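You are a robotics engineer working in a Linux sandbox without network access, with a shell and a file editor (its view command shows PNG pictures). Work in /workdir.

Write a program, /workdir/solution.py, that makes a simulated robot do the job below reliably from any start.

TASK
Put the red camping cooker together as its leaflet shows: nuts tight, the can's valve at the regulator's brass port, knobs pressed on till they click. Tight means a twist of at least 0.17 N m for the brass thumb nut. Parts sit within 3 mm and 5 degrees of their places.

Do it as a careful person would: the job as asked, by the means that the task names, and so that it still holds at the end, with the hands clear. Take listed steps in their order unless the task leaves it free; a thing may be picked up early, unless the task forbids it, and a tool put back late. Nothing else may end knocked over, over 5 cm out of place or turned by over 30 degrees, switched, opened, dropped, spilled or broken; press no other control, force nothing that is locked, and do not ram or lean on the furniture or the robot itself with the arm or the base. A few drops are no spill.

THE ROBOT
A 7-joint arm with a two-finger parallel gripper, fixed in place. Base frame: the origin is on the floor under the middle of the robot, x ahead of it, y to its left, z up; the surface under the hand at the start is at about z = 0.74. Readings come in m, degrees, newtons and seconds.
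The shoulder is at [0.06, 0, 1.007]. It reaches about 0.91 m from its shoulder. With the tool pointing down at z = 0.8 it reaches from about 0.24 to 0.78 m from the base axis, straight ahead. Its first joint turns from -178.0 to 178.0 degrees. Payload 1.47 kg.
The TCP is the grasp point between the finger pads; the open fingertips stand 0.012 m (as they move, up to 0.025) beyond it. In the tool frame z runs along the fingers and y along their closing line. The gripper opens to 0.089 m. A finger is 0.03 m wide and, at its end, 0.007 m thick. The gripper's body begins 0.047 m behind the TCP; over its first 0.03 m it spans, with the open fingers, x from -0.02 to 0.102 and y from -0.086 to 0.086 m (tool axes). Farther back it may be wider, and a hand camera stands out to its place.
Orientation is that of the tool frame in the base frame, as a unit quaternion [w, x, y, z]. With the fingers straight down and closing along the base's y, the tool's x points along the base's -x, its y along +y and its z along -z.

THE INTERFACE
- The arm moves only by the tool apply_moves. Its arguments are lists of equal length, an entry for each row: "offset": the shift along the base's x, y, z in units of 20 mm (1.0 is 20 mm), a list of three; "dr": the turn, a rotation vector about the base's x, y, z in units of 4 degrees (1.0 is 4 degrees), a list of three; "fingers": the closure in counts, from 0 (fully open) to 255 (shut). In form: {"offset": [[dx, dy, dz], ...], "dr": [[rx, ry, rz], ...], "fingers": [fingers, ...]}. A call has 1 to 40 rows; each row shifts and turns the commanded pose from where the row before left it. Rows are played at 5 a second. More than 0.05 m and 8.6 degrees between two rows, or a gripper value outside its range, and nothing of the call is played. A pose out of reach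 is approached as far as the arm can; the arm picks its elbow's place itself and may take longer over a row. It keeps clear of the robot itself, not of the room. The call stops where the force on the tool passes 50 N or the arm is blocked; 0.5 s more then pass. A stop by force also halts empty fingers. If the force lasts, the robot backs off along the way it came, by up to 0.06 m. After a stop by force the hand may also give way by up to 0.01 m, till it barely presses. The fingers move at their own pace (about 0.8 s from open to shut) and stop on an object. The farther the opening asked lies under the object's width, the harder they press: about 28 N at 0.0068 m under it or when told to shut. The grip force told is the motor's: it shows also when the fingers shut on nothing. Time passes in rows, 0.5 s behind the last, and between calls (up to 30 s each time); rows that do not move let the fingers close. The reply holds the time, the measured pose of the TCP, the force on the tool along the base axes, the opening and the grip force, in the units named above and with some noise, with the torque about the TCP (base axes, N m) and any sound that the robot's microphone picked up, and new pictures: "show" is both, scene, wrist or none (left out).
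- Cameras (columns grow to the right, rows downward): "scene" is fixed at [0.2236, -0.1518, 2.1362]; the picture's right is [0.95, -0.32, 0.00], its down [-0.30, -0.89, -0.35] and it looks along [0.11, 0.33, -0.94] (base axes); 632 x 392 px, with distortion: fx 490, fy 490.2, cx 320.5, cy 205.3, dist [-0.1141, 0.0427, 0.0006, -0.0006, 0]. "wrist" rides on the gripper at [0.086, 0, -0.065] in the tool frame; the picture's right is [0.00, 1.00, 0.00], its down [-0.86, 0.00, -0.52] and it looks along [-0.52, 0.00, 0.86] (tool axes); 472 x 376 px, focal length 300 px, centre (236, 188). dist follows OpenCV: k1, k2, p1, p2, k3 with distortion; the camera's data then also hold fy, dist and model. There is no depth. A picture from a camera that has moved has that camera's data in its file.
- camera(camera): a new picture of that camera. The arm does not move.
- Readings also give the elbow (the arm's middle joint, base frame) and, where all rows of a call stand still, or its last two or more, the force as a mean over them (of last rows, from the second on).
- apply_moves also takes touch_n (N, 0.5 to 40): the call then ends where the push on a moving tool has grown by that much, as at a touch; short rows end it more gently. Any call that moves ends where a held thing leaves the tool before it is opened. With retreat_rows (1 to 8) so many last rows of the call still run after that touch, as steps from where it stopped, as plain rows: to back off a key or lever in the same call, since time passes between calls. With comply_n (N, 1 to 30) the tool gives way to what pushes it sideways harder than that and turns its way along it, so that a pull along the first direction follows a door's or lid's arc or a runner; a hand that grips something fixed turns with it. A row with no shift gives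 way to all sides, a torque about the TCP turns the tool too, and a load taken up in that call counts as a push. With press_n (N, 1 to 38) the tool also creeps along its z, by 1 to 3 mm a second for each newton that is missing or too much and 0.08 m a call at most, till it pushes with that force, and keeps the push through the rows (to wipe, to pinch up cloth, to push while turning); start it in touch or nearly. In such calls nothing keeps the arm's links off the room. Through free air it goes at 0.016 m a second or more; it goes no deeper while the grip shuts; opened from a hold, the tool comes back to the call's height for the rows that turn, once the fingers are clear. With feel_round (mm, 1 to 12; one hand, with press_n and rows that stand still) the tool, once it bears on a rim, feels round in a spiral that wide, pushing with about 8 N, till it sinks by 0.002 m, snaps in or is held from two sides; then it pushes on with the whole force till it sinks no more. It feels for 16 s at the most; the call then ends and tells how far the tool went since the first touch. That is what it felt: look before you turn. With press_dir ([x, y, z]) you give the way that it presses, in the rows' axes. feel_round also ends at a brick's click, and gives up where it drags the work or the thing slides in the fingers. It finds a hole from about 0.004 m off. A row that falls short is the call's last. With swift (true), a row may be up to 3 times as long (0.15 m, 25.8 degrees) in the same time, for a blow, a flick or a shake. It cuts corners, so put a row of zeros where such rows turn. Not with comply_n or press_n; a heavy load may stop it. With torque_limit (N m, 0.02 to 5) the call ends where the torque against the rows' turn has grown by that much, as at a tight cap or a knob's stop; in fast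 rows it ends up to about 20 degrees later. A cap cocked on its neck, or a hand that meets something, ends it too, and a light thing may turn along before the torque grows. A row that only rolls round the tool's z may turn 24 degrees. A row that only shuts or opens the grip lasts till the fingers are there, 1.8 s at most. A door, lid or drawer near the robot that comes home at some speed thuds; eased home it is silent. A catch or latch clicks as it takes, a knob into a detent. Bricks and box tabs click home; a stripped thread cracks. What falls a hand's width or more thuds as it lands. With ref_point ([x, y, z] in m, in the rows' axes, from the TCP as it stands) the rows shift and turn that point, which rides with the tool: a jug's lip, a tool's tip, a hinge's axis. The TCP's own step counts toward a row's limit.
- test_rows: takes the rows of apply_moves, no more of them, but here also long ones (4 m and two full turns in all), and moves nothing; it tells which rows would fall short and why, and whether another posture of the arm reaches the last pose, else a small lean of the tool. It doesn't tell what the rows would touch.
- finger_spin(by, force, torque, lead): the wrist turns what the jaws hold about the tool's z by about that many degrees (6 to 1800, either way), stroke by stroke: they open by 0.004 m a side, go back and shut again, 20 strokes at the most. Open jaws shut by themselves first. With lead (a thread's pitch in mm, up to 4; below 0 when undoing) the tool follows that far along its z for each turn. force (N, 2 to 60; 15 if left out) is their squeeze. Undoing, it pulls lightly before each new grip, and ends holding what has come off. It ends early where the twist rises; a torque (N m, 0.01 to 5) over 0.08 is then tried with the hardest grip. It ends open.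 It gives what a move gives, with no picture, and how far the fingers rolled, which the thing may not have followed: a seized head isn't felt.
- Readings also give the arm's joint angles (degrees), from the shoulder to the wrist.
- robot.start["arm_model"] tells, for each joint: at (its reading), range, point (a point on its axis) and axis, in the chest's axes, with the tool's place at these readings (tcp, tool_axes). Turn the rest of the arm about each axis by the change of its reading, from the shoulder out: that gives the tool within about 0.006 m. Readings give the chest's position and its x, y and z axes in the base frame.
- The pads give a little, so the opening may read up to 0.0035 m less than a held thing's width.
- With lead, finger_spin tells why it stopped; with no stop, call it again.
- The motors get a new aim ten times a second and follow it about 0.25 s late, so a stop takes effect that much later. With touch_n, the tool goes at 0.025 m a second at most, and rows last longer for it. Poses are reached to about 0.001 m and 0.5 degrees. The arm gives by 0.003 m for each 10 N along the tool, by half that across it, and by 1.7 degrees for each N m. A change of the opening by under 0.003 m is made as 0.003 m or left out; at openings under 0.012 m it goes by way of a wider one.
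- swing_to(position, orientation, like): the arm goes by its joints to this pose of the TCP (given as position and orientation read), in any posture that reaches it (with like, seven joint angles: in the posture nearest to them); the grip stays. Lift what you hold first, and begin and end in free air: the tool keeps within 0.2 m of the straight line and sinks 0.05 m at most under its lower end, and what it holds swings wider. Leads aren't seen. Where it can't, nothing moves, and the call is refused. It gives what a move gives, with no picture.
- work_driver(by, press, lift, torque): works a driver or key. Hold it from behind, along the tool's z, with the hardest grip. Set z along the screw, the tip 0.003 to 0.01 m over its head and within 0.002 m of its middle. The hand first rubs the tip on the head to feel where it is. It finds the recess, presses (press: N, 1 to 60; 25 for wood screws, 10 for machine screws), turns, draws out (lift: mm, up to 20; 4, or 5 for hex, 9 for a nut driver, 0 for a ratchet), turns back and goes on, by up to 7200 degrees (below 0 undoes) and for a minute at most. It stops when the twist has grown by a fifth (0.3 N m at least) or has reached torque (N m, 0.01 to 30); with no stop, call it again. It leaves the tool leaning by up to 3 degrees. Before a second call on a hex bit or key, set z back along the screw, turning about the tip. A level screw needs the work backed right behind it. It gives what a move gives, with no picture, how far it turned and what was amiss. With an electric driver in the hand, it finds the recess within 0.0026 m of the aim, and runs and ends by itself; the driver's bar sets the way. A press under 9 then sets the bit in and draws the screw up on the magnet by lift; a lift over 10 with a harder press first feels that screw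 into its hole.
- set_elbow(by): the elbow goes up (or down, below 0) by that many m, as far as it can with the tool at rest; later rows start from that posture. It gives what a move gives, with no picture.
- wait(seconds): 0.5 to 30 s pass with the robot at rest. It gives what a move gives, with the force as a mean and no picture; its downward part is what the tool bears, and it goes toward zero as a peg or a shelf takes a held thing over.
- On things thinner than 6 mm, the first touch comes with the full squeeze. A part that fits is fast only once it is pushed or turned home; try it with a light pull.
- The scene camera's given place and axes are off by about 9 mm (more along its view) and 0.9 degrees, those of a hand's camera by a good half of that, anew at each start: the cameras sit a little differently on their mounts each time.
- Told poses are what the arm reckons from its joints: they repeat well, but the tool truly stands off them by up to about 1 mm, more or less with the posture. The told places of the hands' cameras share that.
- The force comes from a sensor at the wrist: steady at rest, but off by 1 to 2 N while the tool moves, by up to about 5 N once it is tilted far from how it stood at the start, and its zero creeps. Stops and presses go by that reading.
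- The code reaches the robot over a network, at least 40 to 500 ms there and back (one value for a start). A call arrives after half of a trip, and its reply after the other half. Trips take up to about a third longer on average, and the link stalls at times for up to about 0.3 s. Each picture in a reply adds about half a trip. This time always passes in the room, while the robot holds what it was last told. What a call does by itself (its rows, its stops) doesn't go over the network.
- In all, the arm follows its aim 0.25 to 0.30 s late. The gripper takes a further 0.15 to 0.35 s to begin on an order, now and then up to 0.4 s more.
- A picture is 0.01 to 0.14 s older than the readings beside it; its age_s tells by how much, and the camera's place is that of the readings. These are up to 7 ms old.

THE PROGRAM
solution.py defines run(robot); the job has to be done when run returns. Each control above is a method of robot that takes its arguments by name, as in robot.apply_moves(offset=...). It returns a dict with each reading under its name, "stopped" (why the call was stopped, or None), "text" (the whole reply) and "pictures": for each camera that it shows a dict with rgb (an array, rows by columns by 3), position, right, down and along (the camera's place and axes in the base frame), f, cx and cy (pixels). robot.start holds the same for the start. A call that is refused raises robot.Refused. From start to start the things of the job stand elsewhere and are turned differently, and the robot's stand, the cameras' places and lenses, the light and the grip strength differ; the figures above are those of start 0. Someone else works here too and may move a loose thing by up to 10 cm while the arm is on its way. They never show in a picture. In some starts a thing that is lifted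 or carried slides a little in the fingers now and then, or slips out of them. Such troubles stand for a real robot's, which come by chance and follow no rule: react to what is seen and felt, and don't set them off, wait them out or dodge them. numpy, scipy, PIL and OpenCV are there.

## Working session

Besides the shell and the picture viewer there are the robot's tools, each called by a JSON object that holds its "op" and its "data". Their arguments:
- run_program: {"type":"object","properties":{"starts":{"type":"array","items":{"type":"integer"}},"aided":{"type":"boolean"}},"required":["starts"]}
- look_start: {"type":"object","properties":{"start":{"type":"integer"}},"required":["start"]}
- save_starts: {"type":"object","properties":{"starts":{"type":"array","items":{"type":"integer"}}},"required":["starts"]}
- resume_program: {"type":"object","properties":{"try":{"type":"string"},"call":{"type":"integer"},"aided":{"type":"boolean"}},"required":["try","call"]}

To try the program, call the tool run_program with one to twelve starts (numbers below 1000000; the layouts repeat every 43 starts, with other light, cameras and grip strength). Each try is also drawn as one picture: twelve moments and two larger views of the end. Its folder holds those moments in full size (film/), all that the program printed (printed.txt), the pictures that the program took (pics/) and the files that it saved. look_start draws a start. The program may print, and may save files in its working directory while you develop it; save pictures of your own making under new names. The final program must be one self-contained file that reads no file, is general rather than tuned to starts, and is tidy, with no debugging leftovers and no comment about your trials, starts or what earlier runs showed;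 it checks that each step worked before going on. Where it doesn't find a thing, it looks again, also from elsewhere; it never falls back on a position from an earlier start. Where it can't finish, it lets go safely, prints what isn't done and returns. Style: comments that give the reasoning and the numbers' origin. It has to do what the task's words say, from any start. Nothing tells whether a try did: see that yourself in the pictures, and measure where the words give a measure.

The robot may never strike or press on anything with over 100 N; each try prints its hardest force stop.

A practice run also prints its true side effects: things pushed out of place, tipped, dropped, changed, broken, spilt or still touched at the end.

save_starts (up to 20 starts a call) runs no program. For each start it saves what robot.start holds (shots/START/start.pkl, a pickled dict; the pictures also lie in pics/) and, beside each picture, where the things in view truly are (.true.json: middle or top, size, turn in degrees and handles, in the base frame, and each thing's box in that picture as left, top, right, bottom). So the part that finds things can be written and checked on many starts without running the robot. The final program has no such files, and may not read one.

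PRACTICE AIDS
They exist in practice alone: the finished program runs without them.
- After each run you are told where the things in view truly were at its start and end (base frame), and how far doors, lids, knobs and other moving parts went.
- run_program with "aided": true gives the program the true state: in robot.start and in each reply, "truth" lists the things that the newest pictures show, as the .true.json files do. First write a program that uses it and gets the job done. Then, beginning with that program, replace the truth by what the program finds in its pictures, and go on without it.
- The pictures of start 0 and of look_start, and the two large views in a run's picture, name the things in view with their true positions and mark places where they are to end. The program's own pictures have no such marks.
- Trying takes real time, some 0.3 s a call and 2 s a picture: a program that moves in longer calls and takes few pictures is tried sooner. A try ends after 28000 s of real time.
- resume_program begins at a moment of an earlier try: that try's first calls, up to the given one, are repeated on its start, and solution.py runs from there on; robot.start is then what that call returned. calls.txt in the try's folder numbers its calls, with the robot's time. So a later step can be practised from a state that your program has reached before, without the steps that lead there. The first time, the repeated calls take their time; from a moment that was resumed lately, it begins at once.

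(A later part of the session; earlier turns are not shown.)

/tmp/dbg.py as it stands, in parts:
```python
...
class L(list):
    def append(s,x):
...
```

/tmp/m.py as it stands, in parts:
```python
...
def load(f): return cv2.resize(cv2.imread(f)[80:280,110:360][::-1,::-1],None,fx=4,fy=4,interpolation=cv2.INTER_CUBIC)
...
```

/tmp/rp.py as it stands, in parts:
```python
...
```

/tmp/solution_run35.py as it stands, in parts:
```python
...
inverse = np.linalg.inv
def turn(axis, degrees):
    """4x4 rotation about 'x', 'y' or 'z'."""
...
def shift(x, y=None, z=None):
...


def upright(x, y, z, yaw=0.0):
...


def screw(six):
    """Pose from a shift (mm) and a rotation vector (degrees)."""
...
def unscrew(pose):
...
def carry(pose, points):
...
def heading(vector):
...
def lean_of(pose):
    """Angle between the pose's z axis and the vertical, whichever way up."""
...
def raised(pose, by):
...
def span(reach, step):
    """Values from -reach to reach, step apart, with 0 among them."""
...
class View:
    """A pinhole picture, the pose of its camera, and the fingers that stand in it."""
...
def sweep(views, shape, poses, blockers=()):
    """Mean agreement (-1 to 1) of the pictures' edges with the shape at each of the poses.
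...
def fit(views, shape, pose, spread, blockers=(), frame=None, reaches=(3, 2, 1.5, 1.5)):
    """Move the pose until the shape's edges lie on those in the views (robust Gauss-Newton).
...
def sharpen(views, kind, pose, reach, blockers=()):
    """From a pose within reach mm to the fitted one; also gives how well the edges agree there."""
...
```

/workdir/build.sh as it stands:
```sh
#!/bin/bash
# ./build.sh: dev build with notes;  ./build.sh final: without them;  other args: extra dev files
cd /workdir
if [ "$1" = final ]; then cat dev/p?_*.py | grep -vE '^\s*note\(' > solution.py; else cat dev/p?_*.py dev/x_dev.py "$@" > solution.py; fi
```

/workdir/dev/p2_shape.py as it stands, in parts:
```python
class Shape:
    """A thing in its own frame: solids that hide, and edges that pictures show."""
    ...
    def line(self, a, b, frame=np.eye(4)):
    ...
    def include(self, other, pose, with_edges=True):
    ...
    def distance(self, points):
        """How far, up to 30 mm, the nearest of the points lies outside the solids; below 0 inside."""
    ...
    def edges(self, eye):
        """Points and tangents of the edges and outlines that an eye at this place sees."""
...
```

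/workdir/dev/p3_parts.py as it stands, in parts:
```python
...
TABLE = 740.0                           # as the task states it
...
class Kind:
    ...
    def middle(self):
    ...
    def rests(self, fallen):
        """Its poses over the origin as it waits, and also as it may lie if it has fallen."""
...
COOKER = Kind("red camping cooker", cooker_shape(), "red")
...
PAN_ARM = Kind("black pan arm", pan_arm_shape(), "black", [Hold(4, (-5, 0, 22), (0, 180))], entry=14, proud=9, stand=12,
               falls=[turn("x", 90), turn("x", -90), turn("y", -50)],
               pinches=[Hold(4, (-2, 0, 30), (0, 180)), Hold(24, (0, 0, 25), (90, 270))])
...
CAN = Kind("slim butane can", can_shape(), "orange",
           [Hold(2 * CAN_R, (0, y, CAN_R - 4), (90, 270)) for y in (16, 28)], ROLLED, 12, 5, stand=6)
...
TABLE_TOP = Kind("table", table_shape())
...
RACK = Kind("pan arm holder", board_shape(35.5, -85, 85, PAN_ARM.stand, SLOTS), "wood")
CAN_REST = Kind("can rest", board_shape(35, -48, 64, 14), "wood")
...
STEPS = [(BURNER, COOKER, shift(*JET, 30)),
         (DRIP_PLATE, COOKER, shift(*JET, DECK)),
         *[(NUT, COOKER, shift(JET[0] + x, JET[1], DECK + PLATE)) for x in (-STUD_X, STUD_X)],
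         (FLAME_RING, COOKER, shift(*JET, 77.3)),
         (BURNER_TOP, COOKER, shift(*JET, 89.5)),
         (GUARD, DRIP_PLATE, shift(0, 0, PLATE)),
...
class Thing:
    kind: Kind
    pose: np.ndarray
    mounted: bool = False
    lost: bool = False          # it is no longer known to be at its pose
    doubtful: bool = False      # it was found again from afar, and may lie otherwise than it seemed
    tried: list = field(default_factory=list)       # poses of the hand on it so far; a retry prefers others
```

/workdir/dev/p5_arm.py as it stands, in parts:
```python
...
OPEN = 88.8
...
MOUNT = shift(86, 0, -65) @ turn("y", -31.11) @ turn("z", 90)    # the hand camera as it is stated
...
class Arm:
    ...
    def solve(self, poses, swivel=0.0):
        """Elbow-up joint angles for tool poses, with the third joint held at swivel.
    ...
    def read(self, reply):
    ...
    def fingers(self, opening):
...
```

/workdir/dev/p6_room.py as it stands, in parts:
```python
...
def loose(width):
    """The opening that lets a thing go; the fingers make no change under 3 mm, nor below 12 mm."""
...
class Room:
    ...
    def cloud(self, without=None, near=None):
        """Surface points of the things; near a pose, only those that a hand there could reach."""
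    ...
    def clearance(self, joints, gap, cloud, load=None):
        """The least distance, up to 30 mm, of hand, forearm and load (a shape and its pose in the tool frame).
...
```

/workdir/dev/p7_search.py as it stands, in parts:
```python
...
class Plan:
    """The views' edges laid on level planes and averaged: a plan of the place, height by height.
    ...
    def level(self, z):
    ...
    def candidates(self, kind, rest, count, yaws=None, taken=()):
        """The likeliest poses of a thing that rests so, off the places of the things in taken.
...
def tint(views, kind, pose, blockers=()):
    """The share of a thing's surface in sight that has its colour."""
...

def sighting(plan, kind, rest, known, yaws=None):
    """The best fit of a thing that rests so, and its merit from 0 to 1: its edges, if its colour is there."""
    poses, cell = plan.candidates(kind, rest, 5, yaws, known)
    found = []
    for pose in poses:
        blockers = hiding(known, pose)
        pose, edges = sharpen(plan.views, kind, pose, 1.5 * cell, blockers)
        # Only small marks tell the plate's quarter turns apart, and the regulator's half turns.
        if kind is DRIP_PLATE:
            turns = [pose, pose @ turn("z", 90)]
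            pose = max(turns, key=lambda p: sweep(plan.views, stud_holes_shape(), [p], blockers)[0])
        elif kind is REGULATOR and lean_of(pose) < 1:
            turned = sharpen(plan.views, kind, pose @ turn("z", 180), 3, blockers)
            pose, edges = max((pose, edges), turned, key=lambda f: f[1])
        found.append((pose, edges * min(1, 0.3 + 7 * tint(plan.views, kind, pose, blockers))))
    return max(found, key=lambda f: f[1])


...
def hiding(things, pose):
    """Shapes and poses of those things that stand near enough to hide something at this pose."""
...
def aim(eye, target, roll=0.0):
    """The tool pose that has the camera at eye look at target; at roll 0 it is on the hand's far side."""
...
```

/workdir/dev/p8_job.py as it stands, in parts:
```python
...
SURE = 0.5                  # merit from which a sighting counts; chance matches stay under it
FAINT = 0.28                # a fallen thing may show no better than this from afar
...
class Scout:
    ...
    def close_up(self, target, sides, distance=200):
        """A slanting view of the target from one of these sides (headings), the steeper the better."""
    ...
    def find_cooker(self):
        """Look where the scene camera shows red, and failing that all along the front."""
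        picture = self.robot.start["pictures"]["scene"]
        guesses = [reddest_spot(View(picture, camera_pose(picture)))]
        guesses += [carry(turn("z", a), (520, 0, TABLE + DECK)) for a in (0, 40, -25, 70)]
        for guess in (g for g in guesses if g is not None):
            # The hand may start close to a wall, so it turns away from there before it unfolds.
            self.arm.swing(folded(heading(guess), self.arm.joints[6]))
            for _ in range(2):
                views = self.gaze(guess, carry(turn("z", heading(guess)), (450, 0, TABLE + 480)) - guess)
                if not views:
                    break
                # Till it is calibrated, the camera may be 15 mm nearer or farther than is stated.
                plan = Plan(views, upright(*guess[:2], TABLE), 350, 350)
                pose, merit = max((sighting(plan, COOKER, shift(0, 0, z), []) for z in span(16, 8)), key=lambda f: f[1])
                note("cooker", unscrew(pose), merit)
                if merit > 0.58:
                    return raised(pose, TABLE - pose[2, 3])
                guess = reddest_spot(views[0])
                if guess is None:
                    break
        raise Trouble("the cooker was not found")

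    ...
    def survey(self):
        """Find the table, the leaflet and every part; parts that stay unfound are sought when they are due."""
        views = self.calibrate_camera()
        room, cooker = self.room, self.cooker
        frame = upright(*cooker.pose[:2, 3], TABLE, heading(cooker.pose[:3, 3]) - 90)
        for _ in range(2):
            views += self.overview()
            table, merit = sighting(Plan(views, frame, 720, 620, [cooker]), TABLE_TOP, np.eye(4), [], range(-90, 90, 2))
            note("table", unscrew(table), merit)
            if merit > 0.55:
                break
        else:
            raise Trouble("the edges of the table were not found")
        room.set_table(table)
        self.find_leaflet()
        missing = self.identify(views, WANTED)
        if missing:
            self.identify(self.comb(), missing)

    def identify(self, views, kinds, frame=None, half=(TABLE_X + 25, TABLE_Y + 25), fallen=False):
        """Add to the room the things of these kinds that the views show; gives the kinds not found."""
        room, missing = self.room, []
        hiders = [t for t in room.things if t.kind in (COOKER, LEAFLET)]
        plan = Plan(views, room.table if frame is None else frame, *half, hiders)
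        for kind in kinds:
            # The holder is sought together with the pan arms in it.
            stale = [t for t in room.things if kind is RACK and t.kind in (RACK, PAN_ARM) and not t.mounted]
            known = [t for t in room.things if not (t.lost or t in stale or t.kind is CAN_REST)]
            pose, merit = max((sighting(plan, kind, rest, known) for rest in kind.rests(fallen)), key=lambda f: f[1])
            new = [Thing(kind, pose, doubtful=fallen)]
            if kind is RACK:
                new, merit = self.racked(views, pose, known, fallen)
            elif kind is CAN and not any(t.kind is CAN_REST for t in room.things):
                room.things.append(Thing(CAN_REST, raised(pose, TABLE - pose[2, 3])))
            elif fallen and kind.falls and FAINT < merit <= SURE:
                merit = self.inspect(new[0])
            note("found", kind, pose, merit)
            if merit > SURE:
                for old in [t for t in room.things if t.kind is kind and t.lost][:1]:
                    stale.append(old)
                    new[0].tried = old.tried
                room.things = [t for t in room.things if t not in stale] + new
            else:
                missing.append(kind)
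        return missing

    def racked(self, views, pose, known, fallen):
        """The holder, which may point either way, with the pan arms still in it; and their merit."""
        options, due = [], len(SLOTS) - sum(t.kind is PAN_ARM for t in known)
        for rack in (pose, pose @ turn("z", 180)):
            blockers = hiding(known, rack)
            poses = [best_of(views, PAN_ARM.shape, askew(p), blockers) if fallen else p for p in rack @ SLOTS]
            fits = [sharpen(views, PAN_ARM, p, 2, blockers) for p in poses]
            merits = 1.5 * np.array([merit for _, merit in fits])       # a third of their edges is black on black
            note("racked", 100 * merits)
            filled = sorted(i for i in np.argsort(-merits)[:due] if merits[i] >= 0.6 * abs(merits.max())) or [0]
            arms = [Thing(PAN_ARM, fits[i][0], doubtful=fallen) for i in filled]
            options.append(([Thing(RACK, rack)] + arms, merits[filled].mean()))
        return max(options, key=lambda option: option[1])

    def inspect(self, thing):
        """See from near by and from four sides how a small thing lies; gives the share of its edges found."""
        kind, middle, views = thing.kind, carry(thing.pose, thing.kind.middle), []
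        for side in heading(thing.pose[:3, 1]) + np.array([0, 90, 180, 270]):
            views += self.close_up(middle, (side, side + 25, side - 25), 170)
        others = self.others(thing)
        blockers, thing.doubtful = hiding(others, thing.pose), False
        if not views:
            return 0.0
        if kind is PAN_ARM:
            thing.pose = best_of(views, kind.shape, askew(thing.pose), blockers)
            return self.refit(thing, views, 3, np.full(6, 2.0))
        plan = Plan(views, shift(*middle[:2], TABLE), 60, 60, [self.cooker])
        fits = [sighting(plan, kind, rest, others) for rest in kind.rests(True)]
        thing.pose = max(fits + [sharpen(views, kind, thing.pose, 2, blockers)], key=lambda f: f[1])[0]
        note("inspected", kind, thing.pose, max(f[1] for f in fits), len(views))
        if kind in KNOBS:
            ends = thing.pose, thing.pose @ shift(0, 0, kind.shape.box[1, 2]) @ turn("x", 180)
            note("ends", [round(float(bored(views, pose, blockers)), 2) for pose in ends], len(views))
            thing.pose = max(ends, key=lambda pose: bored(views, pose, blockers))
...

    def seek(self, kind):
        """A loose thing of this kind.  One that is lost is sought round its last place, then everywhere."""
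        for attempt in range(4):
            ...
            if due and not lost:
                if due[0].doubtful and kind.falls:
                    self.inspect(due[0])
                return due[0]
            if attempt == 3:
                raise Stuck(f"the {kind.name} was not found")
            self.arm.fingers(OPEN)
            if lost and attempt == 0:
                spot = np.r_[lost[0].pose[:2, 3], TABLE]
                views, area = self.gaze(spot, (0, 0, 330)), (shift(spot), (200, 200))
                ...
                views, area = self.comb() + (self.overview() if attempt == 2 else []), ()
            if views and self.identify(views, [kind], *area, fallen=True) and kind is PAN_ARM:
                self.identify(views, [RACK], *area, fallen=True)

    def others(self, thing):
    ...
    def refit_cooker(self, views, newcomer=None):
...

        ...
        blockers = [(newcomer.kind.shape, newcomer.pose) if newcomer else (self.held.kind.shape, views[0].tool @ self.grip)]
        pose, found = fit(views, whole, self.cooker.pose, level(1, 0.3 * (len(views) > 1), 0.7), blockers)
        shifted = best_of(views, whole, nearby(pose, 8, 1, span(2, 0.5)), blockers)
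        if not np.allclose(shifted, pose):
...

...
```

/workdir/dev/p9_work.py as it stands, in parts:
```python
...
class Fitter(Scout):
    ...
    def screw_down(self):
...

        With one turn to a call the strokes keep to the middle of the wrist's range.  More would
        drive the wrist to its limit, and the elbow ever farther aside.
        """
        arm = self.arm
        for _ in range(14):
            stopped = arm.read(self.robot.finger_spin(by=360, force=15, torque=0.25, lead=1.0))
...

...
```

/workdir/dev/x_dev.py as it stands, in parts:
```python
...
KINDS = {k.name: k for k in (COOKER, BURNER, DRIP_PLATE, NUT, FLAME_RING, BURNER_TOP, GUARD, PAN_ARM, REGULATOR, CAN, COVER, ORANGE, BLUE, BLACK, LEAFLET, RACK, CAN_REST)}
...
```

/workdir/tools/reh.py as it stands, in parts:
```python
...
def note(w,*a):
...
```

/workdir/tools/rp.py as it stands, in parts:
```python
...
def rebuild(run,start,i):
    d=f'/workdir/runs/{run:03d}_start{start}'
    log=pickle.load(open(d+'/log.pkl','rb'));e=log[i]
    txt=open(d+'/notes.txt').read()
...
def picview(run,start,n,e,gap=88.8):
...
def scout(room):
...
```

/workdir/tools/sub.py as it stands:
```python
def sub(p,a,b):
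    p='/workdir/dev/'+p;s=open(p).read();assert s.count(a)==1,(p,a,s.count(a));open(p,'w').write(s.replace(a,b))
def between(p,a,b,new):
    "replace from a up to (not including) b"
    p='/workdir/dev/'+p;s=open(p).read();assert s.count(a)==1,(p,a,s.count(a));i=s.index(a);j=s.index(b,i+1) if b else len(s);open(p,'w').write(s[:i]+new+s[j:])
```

```bash
cd /workdir && grep -hE " table \[" runs/0{19,27,35,37,39,41,42}_start*/notes.txt | awk '{print $NF}' | sort | tr '\n' ' '; echo; grep -h -A2 inspected runs/0{37,39,41}_start*/notes.txt | grep -oE "refit.* f=[0-9.]+" | sed -E 's/d=.*f=/ /' | awk '{print $NF, $2,$3}' | sort | head -14 | tr '\n' ';'; echo; ls runs/042_start89/pics | grep png | tr '\n' ' '; python3 tools/sheet.py v/a.png 3 0.9 $(ls runs/042_start89/pics/*wrist.png | sed -n 9,14p)
```

```text
0.47 0.50 0.58 0.62 0.62 0.62 0.63 0.64 0.64 0.64 0.65 0.67 0.67 0.67 0.68 0.68 0.68 0.69 0.70 0.70 0.70 0.71 0.71 0.71 0.72 0.73 0.73 0.73 0.73 0.73 0.73 0.74 0.74 0.75 0.76 0.77 0.77 0.77 0.78 0.78 0.79 0.79 0.79 0.79 0.79 0.79 0.80 0.80 0.80 0.81 0.81 0.82 0.84 0.85 0.85 0.86 0.86 
0.33 orange spark;0.34 orange spark;0.34 orange spark;0.34 orange spark;0.41 black gas;0.43 brass thumb;0.45 blue lock;0.46 black gas;0.48 burner body;0.49 orange spark;0.51 black gas;0.51 blue lock;0.52 black burner;0.52 brass thumb;
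000_scene.png 000_wrist.png 005_wrist.png 009_wrist.png 012_wrist.png 016_wrist.png 020_wrist.png 023_wrist.png 027_wrist.png 031_wrist.png 034_wrist.png 038_wrist.png 042_wrist.png 045_wrist.png 049_wrist.png 053_wrist.png 057_wrist.png 060_wrist.png 064_wrist.png 067_wrist.png 071_wrist.png 
```

View /workdir/v/a.png

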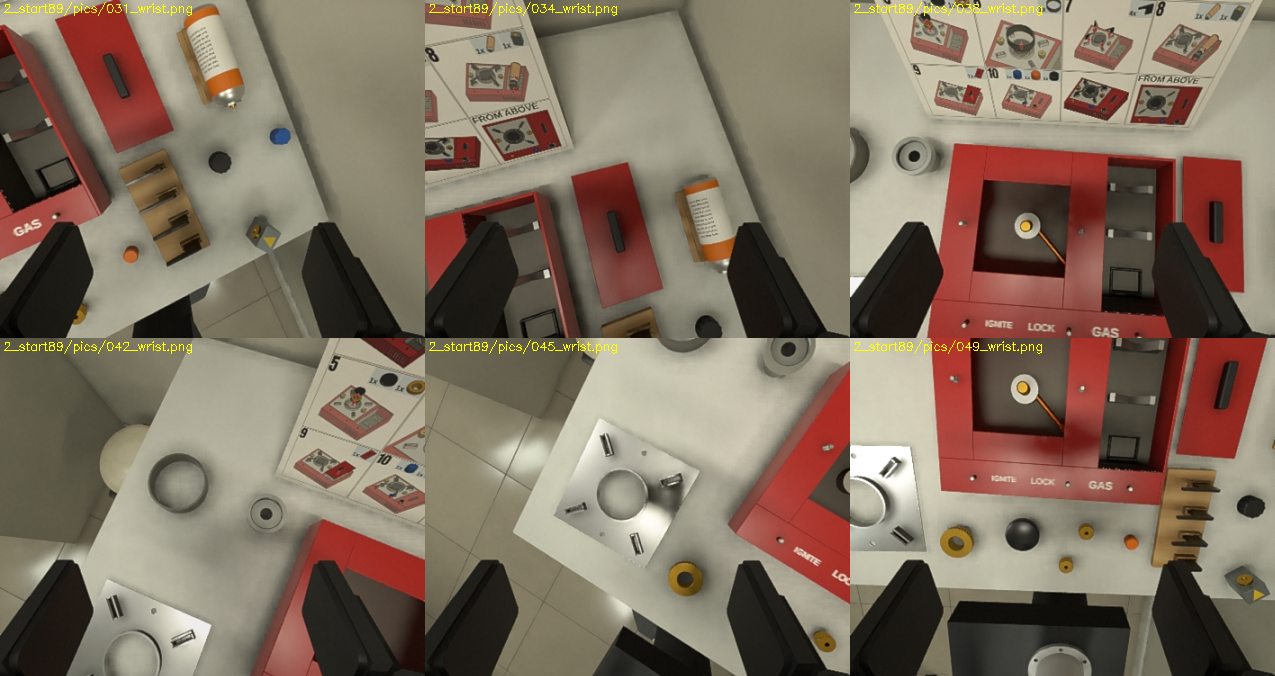

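```bash
cd /workdir && cat > /tmp/a.py <<'EOF'
exec(open('/workdir/tools/rp.py').read())
import glob,os
for run,start in ((42,89),(42,88),(42,65),(42,84),(42,70),(42,86)):
    d=f'runs/{run:03d}_start{start}';txt=open(d+'/notes.txt').read()
    m=re.search(r' mount \[(.*?)\] \[(.*?)\]',txt);mount=MOUNT@screw(np.array(m[1].split(),float));ck=screw(np.array(m[2].split(),float))
    e=dict(tool=np.eye(4),cam=mount)
    ns=sorted(int(os.path.basename(f)[:3]) for f in glob.glob(d+'/pics/*_wrist.png') if len(os.path.basename(f))==13)[2:14]
    V=[picview(run,start,n,e) for n in ns]
    cooker=Thing(COOKER,ck);frame=upright(*ck[:2,3],TABLE,heading(ck[:3,3])-90)
    plan=Plan(V,frame,720,620,[cooker])
    poses,cell=plan.candidates(TABLE_TOP,np.eye(4),12,range(-90,90,2),[])
    f=[sharpen(V,TABLE_TOP,p,1.5*cell) for p in poses];f.sort(key=lambda x:-x[1])
    print(start,[(round(m,2),round(np.linalg.norm(p[:3,3]-f[0][0][:3,3]))) for p,m in f[:7]])
EOF
OMP_NUM_THREADS=1 python3 /tmp/a.py
```

```text
89 [(0.5, 0), (0.44, 208), (0.43, 459), (0.4, 363), (0.37, 566), (0.36, 382), (0.35, 158)]
88 [(0.72, 0), (0.48, 564), (0.48, 275), (0.43, 452), (0.42, 175), (0.38, 158), (0.36, 374)]
65 [(0.74, 0), (0.48, 484), (0.45, 216), (0.44, 196), (0.42, 150), (0.4, 269), (0.37, 382)]
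84 [(0.61, 0), (0.48, 299), (0.46, 367), (0.45, 211), (0.43, 202), (0.43, 331), (0.37, 590)]
70 [(0.72, 0), (0.48, 280), (0.45, 374), (0.45, 619), (0.44, 155), (0.43, 394), (0.43, 251)]
86 [(0.68, 0), (0.45, 281), (0.45, 619), (0.36, 242), (0.36, 371), (0.36, 146), (0.35, 150)]
```

```bash
cd /workdir && cat >> /tmp/a.py <<'EOF'
    C=[(-450,-350,0),(450,-350,0),(450,350,0),(-450,350,0)];S=[]
    for a,b in zip(C,C[1:]+C[:1]):
        s=Shape(12.);s.line(a,b);S.append(s)
    for p,m in f[:4]: print('    ',round(m,2),[round(float(sweep(V,s,[p],[(COOKER.shape,ck)])[0]),2) for s in S],unscrew(inverse(p)@ck)[:2])
EOF
OMP_NUM_THREADS=1 python3 /tmp/a.py
```

```text
89 [(0.5, 0), (0.44, 208), (0.43, 459), (0.4, 363), (0.37, 566), (0.36, 382), (0.35, 158)]
     0.5 [0.55, 0.53, 0.15, 0.68] [ -3.8 -38.1]
     0.44 [-0.05, 0.44, 0.46, 0.42] [ -5.2 169.5]
     0.43 [0.4, 0.58, 0.0, 0.6] [   4.8 -497. ]
     0.4 [0.0, 0.46, 0.42, 0.0] [269.1 203.1]
88 [(0.72, 0), (0.48, 564), (0.48, 275), (0.43, 452), (0.42, 175), (0.38, 158), (0.36, 374)]
     0.72 [0.91, 0.68, 0.27, 0.78] [ -0.4 -71.5]
     0.48 [0.59, 0.1, 0.72, -0.0] [ 346.1 -523.2]
     0.48 [0.79, 0.25, 0.22, -0.05] [274.4 -71.5]
     0.43 [0.43, 0.18, 0.82, 0.0] [   3.7 -523.3]
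65 [(0.74, 0), (0.48, 484), (0.45, 216), (0.44, 196), (0.42, 150), (0.4, 269), (0.37, 382)]
     0.74 [0.93, 0.77, 0.16, 0.8] [-13.8 -64.3]
     0.48 [0.47, 0.47, 0.0, 0.33] [ -28.8 -547.5]
     0.45 [-0.05, 0.43, 0.47, 0.36] [-20.  152.6]
     0.44 [0.04, 0.93, 0.33, -0.11] [164.3 154.7]
84 [(0.61, 0), (0.48, 299), (0.46, 367), (0.45, 211), (0.43, 202), (0.43, 331), (0.37, 590)]
     0.61 [0.85, 0.62, 0.19, 0.05] [  5.9 -74. ]
     0.48 [0.78, 0.09, 0.18, 0.01] [305.  -73.8]
     0.46 [0.0, 0.23, 0.6, 0.0] [305.4 137.4]
     0.45 [-0.09, 0.45, 0.55, 0.1] [  6.5 137.3]
70 [(0.72, 0), (0.48, 280), (0.45, 374), (0.45, 619), (0.44, 155), (0.43, 394), (0.43, 251)]
     0.72 [0.84, 0.83, 0.17, 0.69] [ -7.8 -42.4]
     0.48 [0.75, 0.29, 0.08, -0.06] [272.5 -42.4]
     0.45 [0.0, 0.4, 0.37, -0.0] [272.9 204.9]
     0.45 [0.48, 0.0, 0.52, 0.32] [-627.4  -38.8]
86 [(0.68, 0), (0.45, 281), (0.45, 619), (0.36, 242), (0.36, 371), (0.36, 146), (0.35, 150)]
     0.68 [0.74, 0.79, 0.13, 0.77] [-11.9 -58.9]
     0.45 [0.65, 0.45, 0.09, -0.01] [269.1 -59. ]
     0.45 [0.57, 0.0, 0.27, 0.46] [-630.7  -58.2]
     0.36 [-0.08, 0.57, 0.24, 0.62] [-12.2 182.9]
```

```bash
cd /workdir && N="runs/0{27,29,3?,4[12]}_start*/notes.txt"; for k in " cooker \[" " mount \["; do eval grep -hE \"$k\" $N | awk '{print $NF}' | sort | head -8 | tr '\n' ' '; echo; done; eval grep -h leaflet $N | awk '{print $(NF-2)}' | sort | head -8 | tr '\n' ' '; echo;  eval grep -h leaflet $N | awk '{print $(NF-1)}' | sort | head -8 | tr '\n' ' '; echo; for f in runs/0{27,35,42}_start*/notes.txt; do awk '/ way /{exit} /found/' $f; done | sed -E 's/\[.*m=/ /; s/T\[.*//' | awk '{m=$NF; $NF=""; a[$0]=a[$0]" "m} END{for(k in a){n=split(a[k],v," "); s=""; for(i=1;i<=n;i++)for(j=i+1;j<=n;j++)if(v[j]<v[i]){t=v[i];v[i]=v[j];v[j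]=t}; print k, v[1],v[2],v[3],v[4],v[int(n/2)]}}'
```

```text
0.70 0.73 0.74 0.75 0.75 0.76 0.76 0.77 
0.92 0.92 0.92 0.92 0.92 0.93 0.93 0.93 
-0. -0. -0. -0.5] -0.6] -0.9] -3. -3.6] 
-0.3] -0.3] -0.6] -0.7] -0.7] -0.8] -1.6] -2.7] 
found blue lock knob  0.49 0.67 0.71 0.72 0.79
found red bay cover  0.67 0.71 0.73 0.75 0.80
found black burner top  0.77 0.79 0.79 0.79 0.83
found slim butane can  0.37 0.53 0.53 0.56 0.64
found brass flame ring  0.76 0.79 0.80 0.80 0.85
found burner body  0.59 0.60 0.60 0.63 0.65
found orange spark button  0.62 0.68 0.76 0.76 0.80
found pan arm holder  0.65 0.66 0.66 0.67 0.73
found brass thumb nut  0.64 0.67 0.68 0.68 0.77
found gas regulator  0.44 0.50 0.56 0.56 0.63
found black gas knob  0.60 0.73 0.74 0.75 0.79
found wind guard ring  0.74 0.74 0.75 0.75 0.81
found steel drip plate  0.52 0.56 0.59 0.59 0.64grep: runs/029_start*/notes.txt: No such file or directory
grep: runs/029_start*/notes.txt: No such file or directory
grep: runs/029_start*/notes.txt: No such file or directory
grep: runs/029_start*/notes.txt: No such file or directory
```

```bash
cd /workdir && grep -h leaflet runs/0{35,37,39,41,42}_start*/notes.txt | sed 's/.*\]//' | sort | head -6 | tr '\n' ';'; echo; grep -h leaflet runs/0{35,37,39,41,42}_start*/notes.txt | sed 's/.*\]//' | sort -k2 | head -6 | tr '\n' ';'; echo; for f in runs/0{27,35,42}_start*/notes.txt; do awk -v f=$f '/ way /{exit} /found/{ if (match($0,/m=0\.[0-4]|m=0\.5[0-3]/)) {print f, $0; p=1}} ' $f; done | cut -c1-150; sed -n '/t=15[0-9] /,/t=2[0-3][0-9] sits/p' runs/042_start78/notes.txt | cut -c1-170 | head -30
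```

```text
 0.51 0.61 2; 0.56 0.57 2; 0.57 0.52 2; 0.57 0.56 2; 0.58 0.50 2; 0.58 0.53 2;
 0.58 0.50 2; 0.57 0.52 2; 0.64 0.52 2; 0.64 0.52 2; 0.66 0.52 2; 0.58 0.53 2;
runs/027_start69/notes.txt   found gas regulator [ 351.9 -484.7  740. ] m=0.44 T[-0.2 -2.3  0. ] tilt0/0 yaw3
runs/035_start75/notes.txt   found steel drip plate [372.3 281.5 740. ] m=0.52 T[-4.3 -1.5 -0.5] tilt0/0 yaw0
runs/035_start75/notes.txt   found slim butane can [ 595.9 -369.1  746. ] m=0.37 T[ 0.1 -0.9 -0.4] tilt90/0 yaw1
runs/035_start75/notes.txt   found blue lock knob [ 405.4 -438.5  740. ] m=0.49 T[ 5.6 -5.5 -0. ] tilt0/0
runs/035_start75/notes.txt   found slim butane can [ 596.8 -371.7  746. ] m=0.53 T[-0.8  1.7 -0.4] tilt90/0 yaw-0
runs/035_start81/notes.txt   found slim butane can [825.1 134.  746. ] m=0.53 T[ 1.9 -2.  -0.4] tilt90/0 yaw1
runs/042_start86/notes.txt   found gas regulator [500.3  -8.  740. ] m=0.50 T[-4.  -0.5  0. ] tilt0/0 yaw-1
  [16] t=151 held steel drip plate d=[-0. -0. -0.  0. -0.  0.] f=0.77 gap=82.4 T[-0.6  0.8  1. ] tilt0/0 yaw-1
  t=151 SHIFTED [ 2.5  4.5 -0.  -0.   0.  -0. ] 0.65
  [17] t=151 refit red camping cooker d=[ 5.  1. -0.  0.  0.  0.] f=1.00 gap=82.4 T[-5.3 -0.8 -0.3] tilt0/0 yaw-0
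  t=155 lowered [ 1.   0.9 13. ] [ 0.6  0.4 -1.1] stopped in row 8: the force on the tool changed by as much a
  t=157 pushed [ 1.7  1.7 12.9] [-0.5 -1.2  5.7] None
  t=174 felt [-1.1 -0.4 12. ] [0.7 0.  5.5] None
  [18] t=177 held steel drip plate d=[-0.4 -0.4  0.9 -2.   1.5  0.6] f=0.67 gap=82.4 T[0.1 0.2 0.4] tilt3/3 yaw-0
  t=177 SHIFTED [-3.2 -3.8  0.  -0.   0.  -0.5] 0.48
  [19] t=177 refit red camping cooker d=[-4.9 -0.7 -0.   0.   0.  -0.1] f=0.91 gap=82.4 T[-0.3 -0.2 -0.3] tilt0/0 yaw-0
  [20] t=180 held steel drip plate d=[-0. -0. -0. -0.  0.  0.] f=0.65 gap=82.4 T[ 0.3 -0.2  0.2] tilt0/0 yaw-0
  [21] t=180 refit red camping cooker d=[-0.2 -0.2  0.2  0.   0.   0. ] f=0.33 gap=82.4 T[-0.1  0.  -0.5] tilt0/0 yaw-0
  t=180 TROUBLE the cooker is not where it was
  [22] t=187 held steel drip plate d=[-0.   0.   0.1 -0.1  0.   0. ] f=0.68 gap=82.4 T[-0.   0.4 -0.1] tilt0/0 yaw-0
  [23] t=189 held steel drip plate d=[ 0. -0.  0. -0.  0.  0.] f=0.69 gap=82.4 T[-0.2  0.7  0.5] tilt1/1 yaw-1
  t=195 lowered [-0.9  1.1  0.1] [ 0.8 -0.2  2.1] 
  t=206 cooker again [-0.2 -0.1 -0.  -0.  -0.   0.2] 0.79
  t=206 way steel drip plate 0 0 1.71 0.49 False
  [24] t=213 refit steel drip plate d=[-1.2  0.3  0.2  0.   0.  -0.1] f=0.84 gap=88.8 T[ 0.2  0.1 -0.4] tilt0/0 yaw-0
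  [25] t=219 refit steel drip plate d=[ 0.3 -0.1 -0.   0.   0.  -0. ] f=0.73 gap=88.8 T[-0.1  0.1 -0.4] tilt0/0 yaw-0
  [26] t=219 refit steel drip plate d=[-0.1 -0.  -0.2  0.   0.  -0. ] f=0.78 gap=88.8 T[ 0.   0.2 -0.2] tilt0/0 yaw-0
  [27] t=221 held steel drip plate d=[-0.4  0.1 -0.  -0.1 -0.1  0.1] f=0.00 gap=83.2 T[-0.5  0.1  0.8] tilt0/0 yaw-0
  [28] t=228 held steel drip plate d=[ 0.1 -0.2 -0.   0.3 -0.1 -0.2] f=0.79 gap=83.2 T[ 0.  -0.  -0.3] tilt0/0 yaw-0
  [29] t=228 refit red camping cooker d=[ 0.4  0.1  0.1  0.   0.  -0. ] f=0.93 gap=83.2 T[-0.5 -0.4 -0.4] tilt0/0 yaw-0
  [30] t=230 held steel drip plate d=[ 0.  0. -0. -0.  0. -0.] f=0.78 gap=83.2 T[ 0.  -0.3  0.5] tilt0/0 yaw-0
  [31] t=230 refit red camping cooker d=[-0.1 -0.   0.3  0.   0.  -0. ] f=0.49 gap=83.2 T[-0.4 -0.3 -0.6] tilt0/0 yaw-0
  t=235 lowered [ 0.1  1.1 -0.1] [ 0.1 -0.3  2.3] 
  [32] t=243 refit red camping cooker d=[ 0.4 -0.1 -0.9 -0.   0.  -0.1] f=0.89 gap=88.8 T[-0.8 -0.2  0.3] tilt0/0 yaw-0
  [33] t=243 refit steel drip plate d=[-0.6  0.9  0.6  0.   0.1  0.3] f=0.85 gap=88.8 T[-0.  -0.4 -0.3] tilt0/0 yaw-1
  t=243 sits steel drip plate [-1.   0.1  0.6 -0.1  0.1  0.3] 0.85
  t=243 way brass thumb nut 0 0 0.31 0.73 False
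```

```bash
cd /workdir && cat > /tmp/a.py <<'EOF'
exec(open('/workdir/tools/rp.py').read())
import glob
for d in sorted(glob.glob('runs/042_start*')):
    log=pickle.load(open(d+'/log.pkl','rb'));out=[]
    for i,e in enumerate(log):
        if e['name']==COOKER.name and i and log[i-1]['what']=='held' and np.allclose(log[i-1]['cam'],e['cam']):
            h=log[i-1];v=View(dict(rgb=e['rgb'],f=300.,cx=236,cy=188),e['cam'],e['tool'],e['gap'])
            whole=Shape();whole.include(COOKER.shape,np.eye(4))
            for n,p in e['things']:
                if p[2,3]>748 and np.abs(carry(inverse(e['pose']),p[:3,3])[:2]).max()<140 and n!=h['name']: whole.include(KINDS[n].shape,inverse(e['pose'])@p,KINDS[n].shape.radius>80)
            n=len(v.edges(whole,e['before'],[(KINDS[h['name']].shape,h['pose'])])[0])
            if n<110 or e['found']<.5: out.append(f"{i}:{h['name'].split()[-1]}:{n}:{e['found']:.2f}")
    print(d[-2:],*out)
EOF
OMP_NUM_THREADS=1 python3 /tmp/a.py; python3 tools/showlog.py 42_78 15,17,21 0 3
```

```text
57 15:plate:73:0.73 17:plate:45:0.80 132:can:97:0.87
65 15:plate:70:0.93 17:plate:43:0.91
70 15:plate:57:0.86 17:plate:24:1.00 127:can:100:0.82
74 17:plate:76:1.00 19:plate:50:0.86
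77 15:plate:68:0.96 17:plate:29:0.49 19:plate:65:0.98 21:plate:29:1.00 130:can:101:0.71
78 15:plate:58:0.88 17:plate:26:1.00 19:plate:55:0.91 21:plate:24:0.33 29:plate:68:0.93 31:plate:49:0.49 143:can:103:0.90
82 17:plate:53:0.94 19:plate:24:0.79
84 15:plate:82:0.88 17:plate:40:1.00
86 15:plate:67:0.91 17:plate:41:0.95
87 15:plate:55:0.95 17:plate:25:1.00 127:can:83:0.88
88 15:plate:64:0.98 17:plate:33:1.00
89
```

View /workdir/v/a.png

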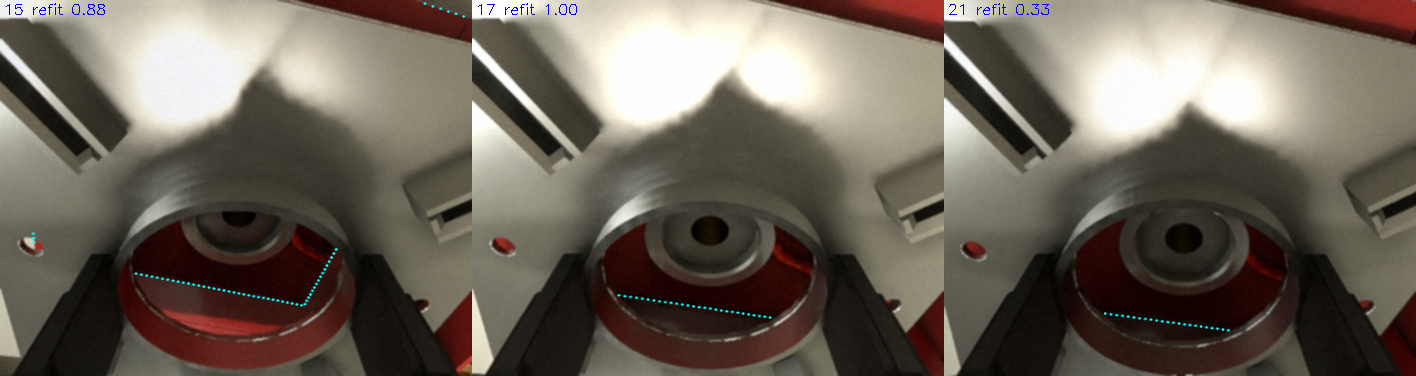

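```bash
cd /workdir && cat > /tmp/e.py <<'EOF'
exec(open('/workdir/tools/sub.py').read())
# table
sub('p8_job.py','''            table, merit = sighting(Plan(views, frame, 720, 620, [cooker]), TABLE_TOP, np.eye(4), [], range(-90, 90, 2))
            note("table", unscrew(table), merit)
            if merit > 0.55:
''','''            poses, cell = Plan(views, frame, 720, 620, [cooker]).candidates(TABLE_TOP, np.eye(4), 8, range(-90, 90, 2))
            # Its pale edges show faintly, and two of them would also fit with the cooker far from its middle.
            fits = [sharpen(views, TABLE_TOP, pose, 1.5 * cell) for pose in poses]
            table, merit = best((pose, edges - np.linalg.norm((pose - frame)[:3, 3]) / 1500) for pose, edges in fits)
            note("table", unscrew(table), merit)
            if merit > 0.38:
''')
# one helper for the best of several (pose, merit)
import re
s=open('/workdir/dev/p8_job.py').read()
print(re.findall(r'.*key=lambda (?:f: f|option: option)\[1\].*',s))
s=open('/workdir/dev/p7_search.py').read()
print(re.findall(r'.*key=lambda (?:f: f|option: option)\[1\].*',s))
sub('p8_job.py','max((sighting(plan, COOKER, shift(0, 0, z), []) for z in span(16, 8)), key=lambda f: f[1])','best(sighting(plan, COOKER, shift(0, 0, z), []) for z in span(16, 8))')
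sub('p8_job.py','max((sighting(plan, kind, rest, known) for rest in kind.rests(fallen)), key=lambda f: f[1])','best(sighting(plan, kind, rest, known) for rest in kind.rests(fallen))')
sub('p8_job.py','max(options, key=lambda option: option[1])','best(options)')
sub('p8_job.py','max(fits + [sharpen(views, kind, thing.pose, 2, blockers)], key=lambda f: f[1])[0]','best(fits + [sharpen(views, kind, thing.pose, 2, blockers)])[0]')
sub('p7_search.py','max((pose, edges), turned, key=lambda f: f[1])','best([(pose, edges), turned])')
sub('p7_search.py','''        found.append((pose, edges * min(1, 0.3 + 7 * tint(plan.views, kind, pose, blockers))))
    return max(found, key=lambda f: f[1])
''','''        colour = min(1, 0.3 + 7 * tint(plan.views, kind, pose, blockers))
        found.append((pose, 0.0 if overlaps(kind, pose, blockers) else edges * colour))
    return best(found)
''')
sub('p7_search.py','''def sighting(plan''','''def overlaps(kind, pose, blockers):
    """Whether a thing at this pose would reach into another, or under the cooker's 4 mm of feet."""
    skin = carry(raised(pose, 5), kind.shape.skin)
    return any(shape.distance(carry(inverse(place), skin)) < -3.5 for shape, place in blockers)


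def best(findings):
    """Of pairs (finding, merit), that with the most merit."""
    return max(findings, key=lambda finding: finding[1])


def sighting(plan''')
between('p8_job.py','''            new = [Thing(kind, pose, doubtful=fallen)]''','''    def racked(''','''            new = [Thing(kind, pose)]
            if kind is RACK:
                new, merit = self.racked(views, pose, known, fallen)
            elif kind is CAN and not any(t.kind is CAN_REST for t in room.things):
                room.things.append(Thing(CAN_REST, raised(pose, TABLE - pose[2, 3])))
            note("found", kind, pose, merit)
            if merit < (FAINT if fallen and kind.falls else SURE):
                missing.append(kind)
                continue
            for old in [t for t in room.things if t.kind is kind and t.lost][:1]:
                stale.append(old)
                new[0].tried = old.tried
            room.things = [t for t in room.things if t not in stale] + new
            # From afar it shows neither for certain nor how it lies.  The fainter, the more proof it takes.
            for thing in (t for t in new if fallen and t.kind.falls):
                thing.lost = self.inspect(thing) < (0.48 if thing.kind is PAN_ARM else 0.8 - min(merit, SURE))
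        return missing

''')
sub('p8_job.py','''            arms = [Thing(PAN_ARM, fits[i][0], doubtful=fallen) for i in filled]
            options.append(([Thing(RACK, rack)] + arms, merits[filled].mean()))
''','''            options.append(([Thing(RACK, rack)] + [Thing(PAN_ARM, fits[i][0]) for i in filled], merits[filled].mean()))
''')
sub('p8_job.py','''        for side in heading(thing.pose[:3, 1]) + np.array([0, 90, 180, 270]):
''','''        self.arm.fingers(OPEN)
        for side in heading(thing.pose[:3, 1]) + np.array([0, 90, 180, 270]):
''')
sub('p8_job.py','''        blockers, thing.doubtful = hiding(others, thing.pose), False
''','''        blockers = hiding(others, thing.pose)
''')
sub('p8_job.py','''                if due[0].doubtful and kind.falls:
                    self.inspect(due[0])
''','')
sub('p8_job.py','''            if views and self.identify(views, [kind], *area, fallen=True) and kind is PAN_ARM:
                self.identify(views, [RACK], *area, fallen=True)
''','''            # A pan arm has most likely fallen back into its holder, or has been moved along with it.
            if views and kind is PAN_ARM:
                self.identify(views, [RACK], *area, fallen=True)
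            placed = sum(t.kind is kind and not t.lost for t in self.room.things)
            if views and placed < sum(step[0] is kind for step in STEPS):
                self.identify(views, [kind], *area, fallen=True)
''')
sub('p3_parts.py','''    doubtful: bool = False      # it was found again from afar, and may lie otherwise than it seemed
''','')
sub('p8_job.py','''        pose, found = fit(views, whole, self.cooker.pose, level(1, 0.3 * (len(views) > 1), 0.7), blockers)
''','''        if sum(len(view.edges(whole, self.cooker.pose, blockers)[0]) for view in views) < 52:
            return                          # from close over it, the plate in the hand hides all but one edge
        pose, found = fit(views, whole, self.cooker.pose, level(1, 0.3 * (len(views) > 1), 0.7), blockers)
''')
sub('p9_work.py','''        drive the wrist to its limit, and the elbow ever farther aside.
        """
        arm = self.arm
''','''        drive the wrist to its limit, and the elbow ever farther aside.  The jaws open first, so
        that no pull is left on the wrist: the spin would keep it up and draw the nut off.
        """
        arm = self.arm
        arm.fingers(loose(self.pick.width))
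''')
EOF
python3 /tmp/e.py; grep -n "best\b" dev/p[4-9]*.py | grep -v "best(" | cut -c1-120
```

```text
['                pose, merit = max((sighting(plan, COOKER, shift(0, 0, z), []) for z in span(16, 8)), key=lambda f: f[1])', '            pose, merit = max((sighting(plan, kind, rest, known) for rest in kind.rests(fallen)), key=lambda f: f[1])', '        return max(options, key=lambda option: option[1])', '        thing.pose = max(fits + [sharpen(views, kind, thing.pose, 2, blockers)], key=lambda f: f[1])[0]']
['            pose, edges = max((pose, edges), turned, key=lambda f: f[1])', '    return max(found, key=lambda f: f[1])']
dev/p4_vision.py:111:        best = np.arange(len(uv)), merit.argmax(1)
dev/p4_vision.py:112:        bend = np.minimum(before[best] - 2 * peak[best] + after[best], -1e-6)
dev/p4_vision.py:113:        offset = steps[best[1]] + np.clip(0.25 * (before[best] - after[best]) / bend, -0.25, 0.25)
dev/p4_vision.py:114:        weight = (merit[best] > 0) * peak[best] ** 2 / (peak[best] ** 2 + 60)
dev/p6_room.py:94:    best, best_cost = None, np.inf
dev/p6_room.py:99:            best, best_cost = (first, second), grip.cost + first.cost + second.cost
dev/p6_room.py:100:    return best
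dev/p6_room.py:131:        the table counts fourfold, since it is known best and they have to come close to it.
dev/p6_room.py:180:            best, seen = None, set()
dev/p6_room.py:182:                if (best and cost + 0.3 > best.cost) or i in seen:
dev/p6_room.py:191:                if least > 0.7 and (best is None or cost < best.cost):
dev/p6_room.py:192:                    best = Grip(hands[i], grip.width, cost, swivel)
dev/p6_room.py:193:            return best
dev/p6_room.py:257:            best = np.argmax(merits)
dev/p6_room.py:258:            if margins[best] < -8 or room(options[best]) < min(1, room(joints) - 0.5):
dev/p6_room.py:260:            tool, joints = tools[best], options[best]
dev/p7_search.py:63:        best, best_yaw = np.full((height, width), -1, np.float32), np.zeros((height, width))
dev/p7_search.py:65:            score = np.zeros_like(best)
dev/p7_search.py:71:            best_yaw[score > best] = yaw
dev/p7_search.py:72:            best = np.maximum(best, score)
dev/p7_search.py:74:        best *= np.minimum(1, 0.3 + 8 * cv2.blur(cv2.resize(paint, (width, height)), (2 * rim - 3,) 
dev/p7_search.py:78:            cv2.fillConvexPoly(best, outline, -1)
dev/p7_search.py:79:            cv2.polylines(best, [outline], True, -1, int(14 / cell) + 1)    # no part is narrower th
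dev/p7_search.py:82:            y, x = np.unravel_index(best.argmax(), best.shape)
dev/p7_search.py:85:            cv2.circle(best, (int(x), int(y)), max(4, rim // 4), -1, -1)
dev/p7_search.py:112:    """The best fit of a thing that rests so, and its merit from 0 to 1: its edges, if its colour i
```

```bash
cd /workdir && sed -i -E 's/\bbest\(/likeliest(/g' dev/p7_search.py dev/p8_job.py && ./build.sh && cat > /tmp/a.py <<'EOF'
exec(open('/workdir/tools/rp.py').read())
room,th,e=rebuild(42,74,95);th.lost=True
s=scout(room)
for t in room.things: t.mounted = t.kind is COOKER or t.pose[2,3]>765
V=[picview(42,74,n,e) for n in (412,416)]
s.arm.fingers=lambda g:None
s.gaze=lambda *a:V[:1]
s.close_up=lambda *a:V[1:]
def note(what,*a):
    if what in('found','racked','inspected'): print(what,*[getattr(x,'name',x[:3,3] if getattr(x,'ndim',0)==2 else x) for x in a])
    if what=='refit': print('  refit',a[1][:3,3],a[2])
t=s.seek(PAN_ARM);print(t.pose[:3,3],[(t.pose[:3,3],t.lost) for t in room.things if t.kind is PAN_ARM])
t.lost=True
s.identify(V,[PAN_ARM],shift(*th.pose[:2,3],TABLE),(200,200),fallen=True)
room,th,e=rebuild(42,74,115);s=scout(room);s.arm.fingers=lambda g:None
def visit(goals):
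    j,m=room.arm.solve(goals);c=room.cloud();cl=np.array([room.clearance(q,88.8,c) for q in j[m>3]]);print(len(goals),(m>3).sum(),(cl>20).sum(),np.sort(cl)[-4:]);return []
s.visit=visit
s.inspect([t for t in room.things if t.kind is PAN_ARM and t.pose[2,3]<745][0])
EOF
OMP_NUM_THREADS=1 python3 /tmp/a.py; cat tools/reh.py | head -5; cat tools/sv.py | head -20
```

```text
racked [42.5 50.2 62.4 44.6]
racked [60.4 96.7 79.5 81.6]
found pan arm holder [ 385.5 -137.4  740. ] 0.8592225658028223
  refit [ 365.5 -147.8  749.9] 0.8571428571428571
  refit [ 407.7 -146.2  750.6] 0.8186528497409327
  refit [ 450.3 -147.   750.8] 0.826530612244898
[ 365.5 -147.8  749.9] [(array([575.8,  55. , 819.2]), False), (array([ 365.5, -147.8,  749.9]), False), (array([ 407.7, -146.2,  750.6]), False), (array([ 450.3, -147. ,  750.8]), False)]
found black pan arm [ 193.2 -240.9  742. ] 0.3933405436171418
  refit [ 191.3 -239.7  740.2] 0.5311203319502075
48 28 0 [10.7 13.7 17.9 19. ]
48 43 0 [10.4 11.8 12.9 16.7]
48 43 0 [ 9.6 12.7 14.7 19. ]
48 27 1 [ 0.1  3.9 18.1 23.8]
"""kinematic rehearsal of the whole job: reh.py seed first last [move]"""
exec(open('/workdir/tools/lay.py').read())
EV=[];VERB=False
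def note(w,*a):
    if w=="TROUBLE": EV.append(str(a[0]))
exec(open('/workdir/tools/dv.py').read())
SURV={int(p.split('start')[1].split('/')[0]):p for p in sorted(glob.glob('/workdir/runs/01[57]_start*/survey.pkl'))}
def survey(n):
    d=pickle.load(open(SURV[n],'rb'));return d
def truths(n,d=None):
    T={}
    for c in ('scene','wrist'):
        for t in json.load(open(f'/workdir/shots/{n}/pics/000_{c}.true.json'))['things']: T[t['name'],tuple(np.round(t['centre'],2))]=t
    for o in (d['rec'] if d else []):
        tr=o['truth']
        if isinstance(tr,dict): tr=tr.get('things',[])
        for t in tr or []:
            if not any(k[0]==t['name'] and np.linalg.norm(np.array(v['centre'])-t['centre'])<.005 for k,v in T.items()): T[t['name'],tuple(np.round(t['centre'],2))]=t
    return list(T.values())
CAL=pickle.load(open('/workdir/dev/cal.pkl','rb'))
def sviews(n):
    d=survey(n);m,p=CAL[n];V=[oview(o,m) for o in d['rec']]
    return d,V[d['n']-6:],Thing(COOKER,p)
def ortho(views,frame,hx,hy,z=0,cell=2.):
    tot=0;cnt=1e-6
```

```bash
cd /workdir && cat > /tmp/e.py <<'EOF'
exec(open('/workdir/tools/sub.py').read())
between('p8_job.py','    def close_up(','    def find_cooker','''    def close_up(self, target, sides, distance=200):
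        """A slanting view of the target from one of these sides (headings), the steeper the better.

        Where a neighbour leaves no room for that, it is taken from 60 mm farther off.
        """
        for reach in (distance, distance + 60):
            goals = []
            for slant, side in itertools.product((31, 15, 45, 60), sides):
                eye = target + carry(turn("z", side) @ turn("y", slant), (0, 0, reach))
                goals += [aim(eye, target, side - heading(eye) + roll) for roll in (0, 180, 90, -90)]
            views = self.visit(sorted(goals, key=lambda goal: lean_of(goal) // 10))
            if views:
                break
        return views

''')
EOF
python3 /tmp/e.py && ./build.sh && python3 -c "import solution" && OMP_NUM_THREADS=1 timeout 500 python3 tools/reh.py 1 0 3 move 2>&1 | tail -6
```

```text
1 21s {'there is no room to take the red bay cover and put it in its place': 1, 'FAILED red bay cover at [328. 132.] r=845 tilt=0': 1}
2 28s {'stop:nut': 1}
```

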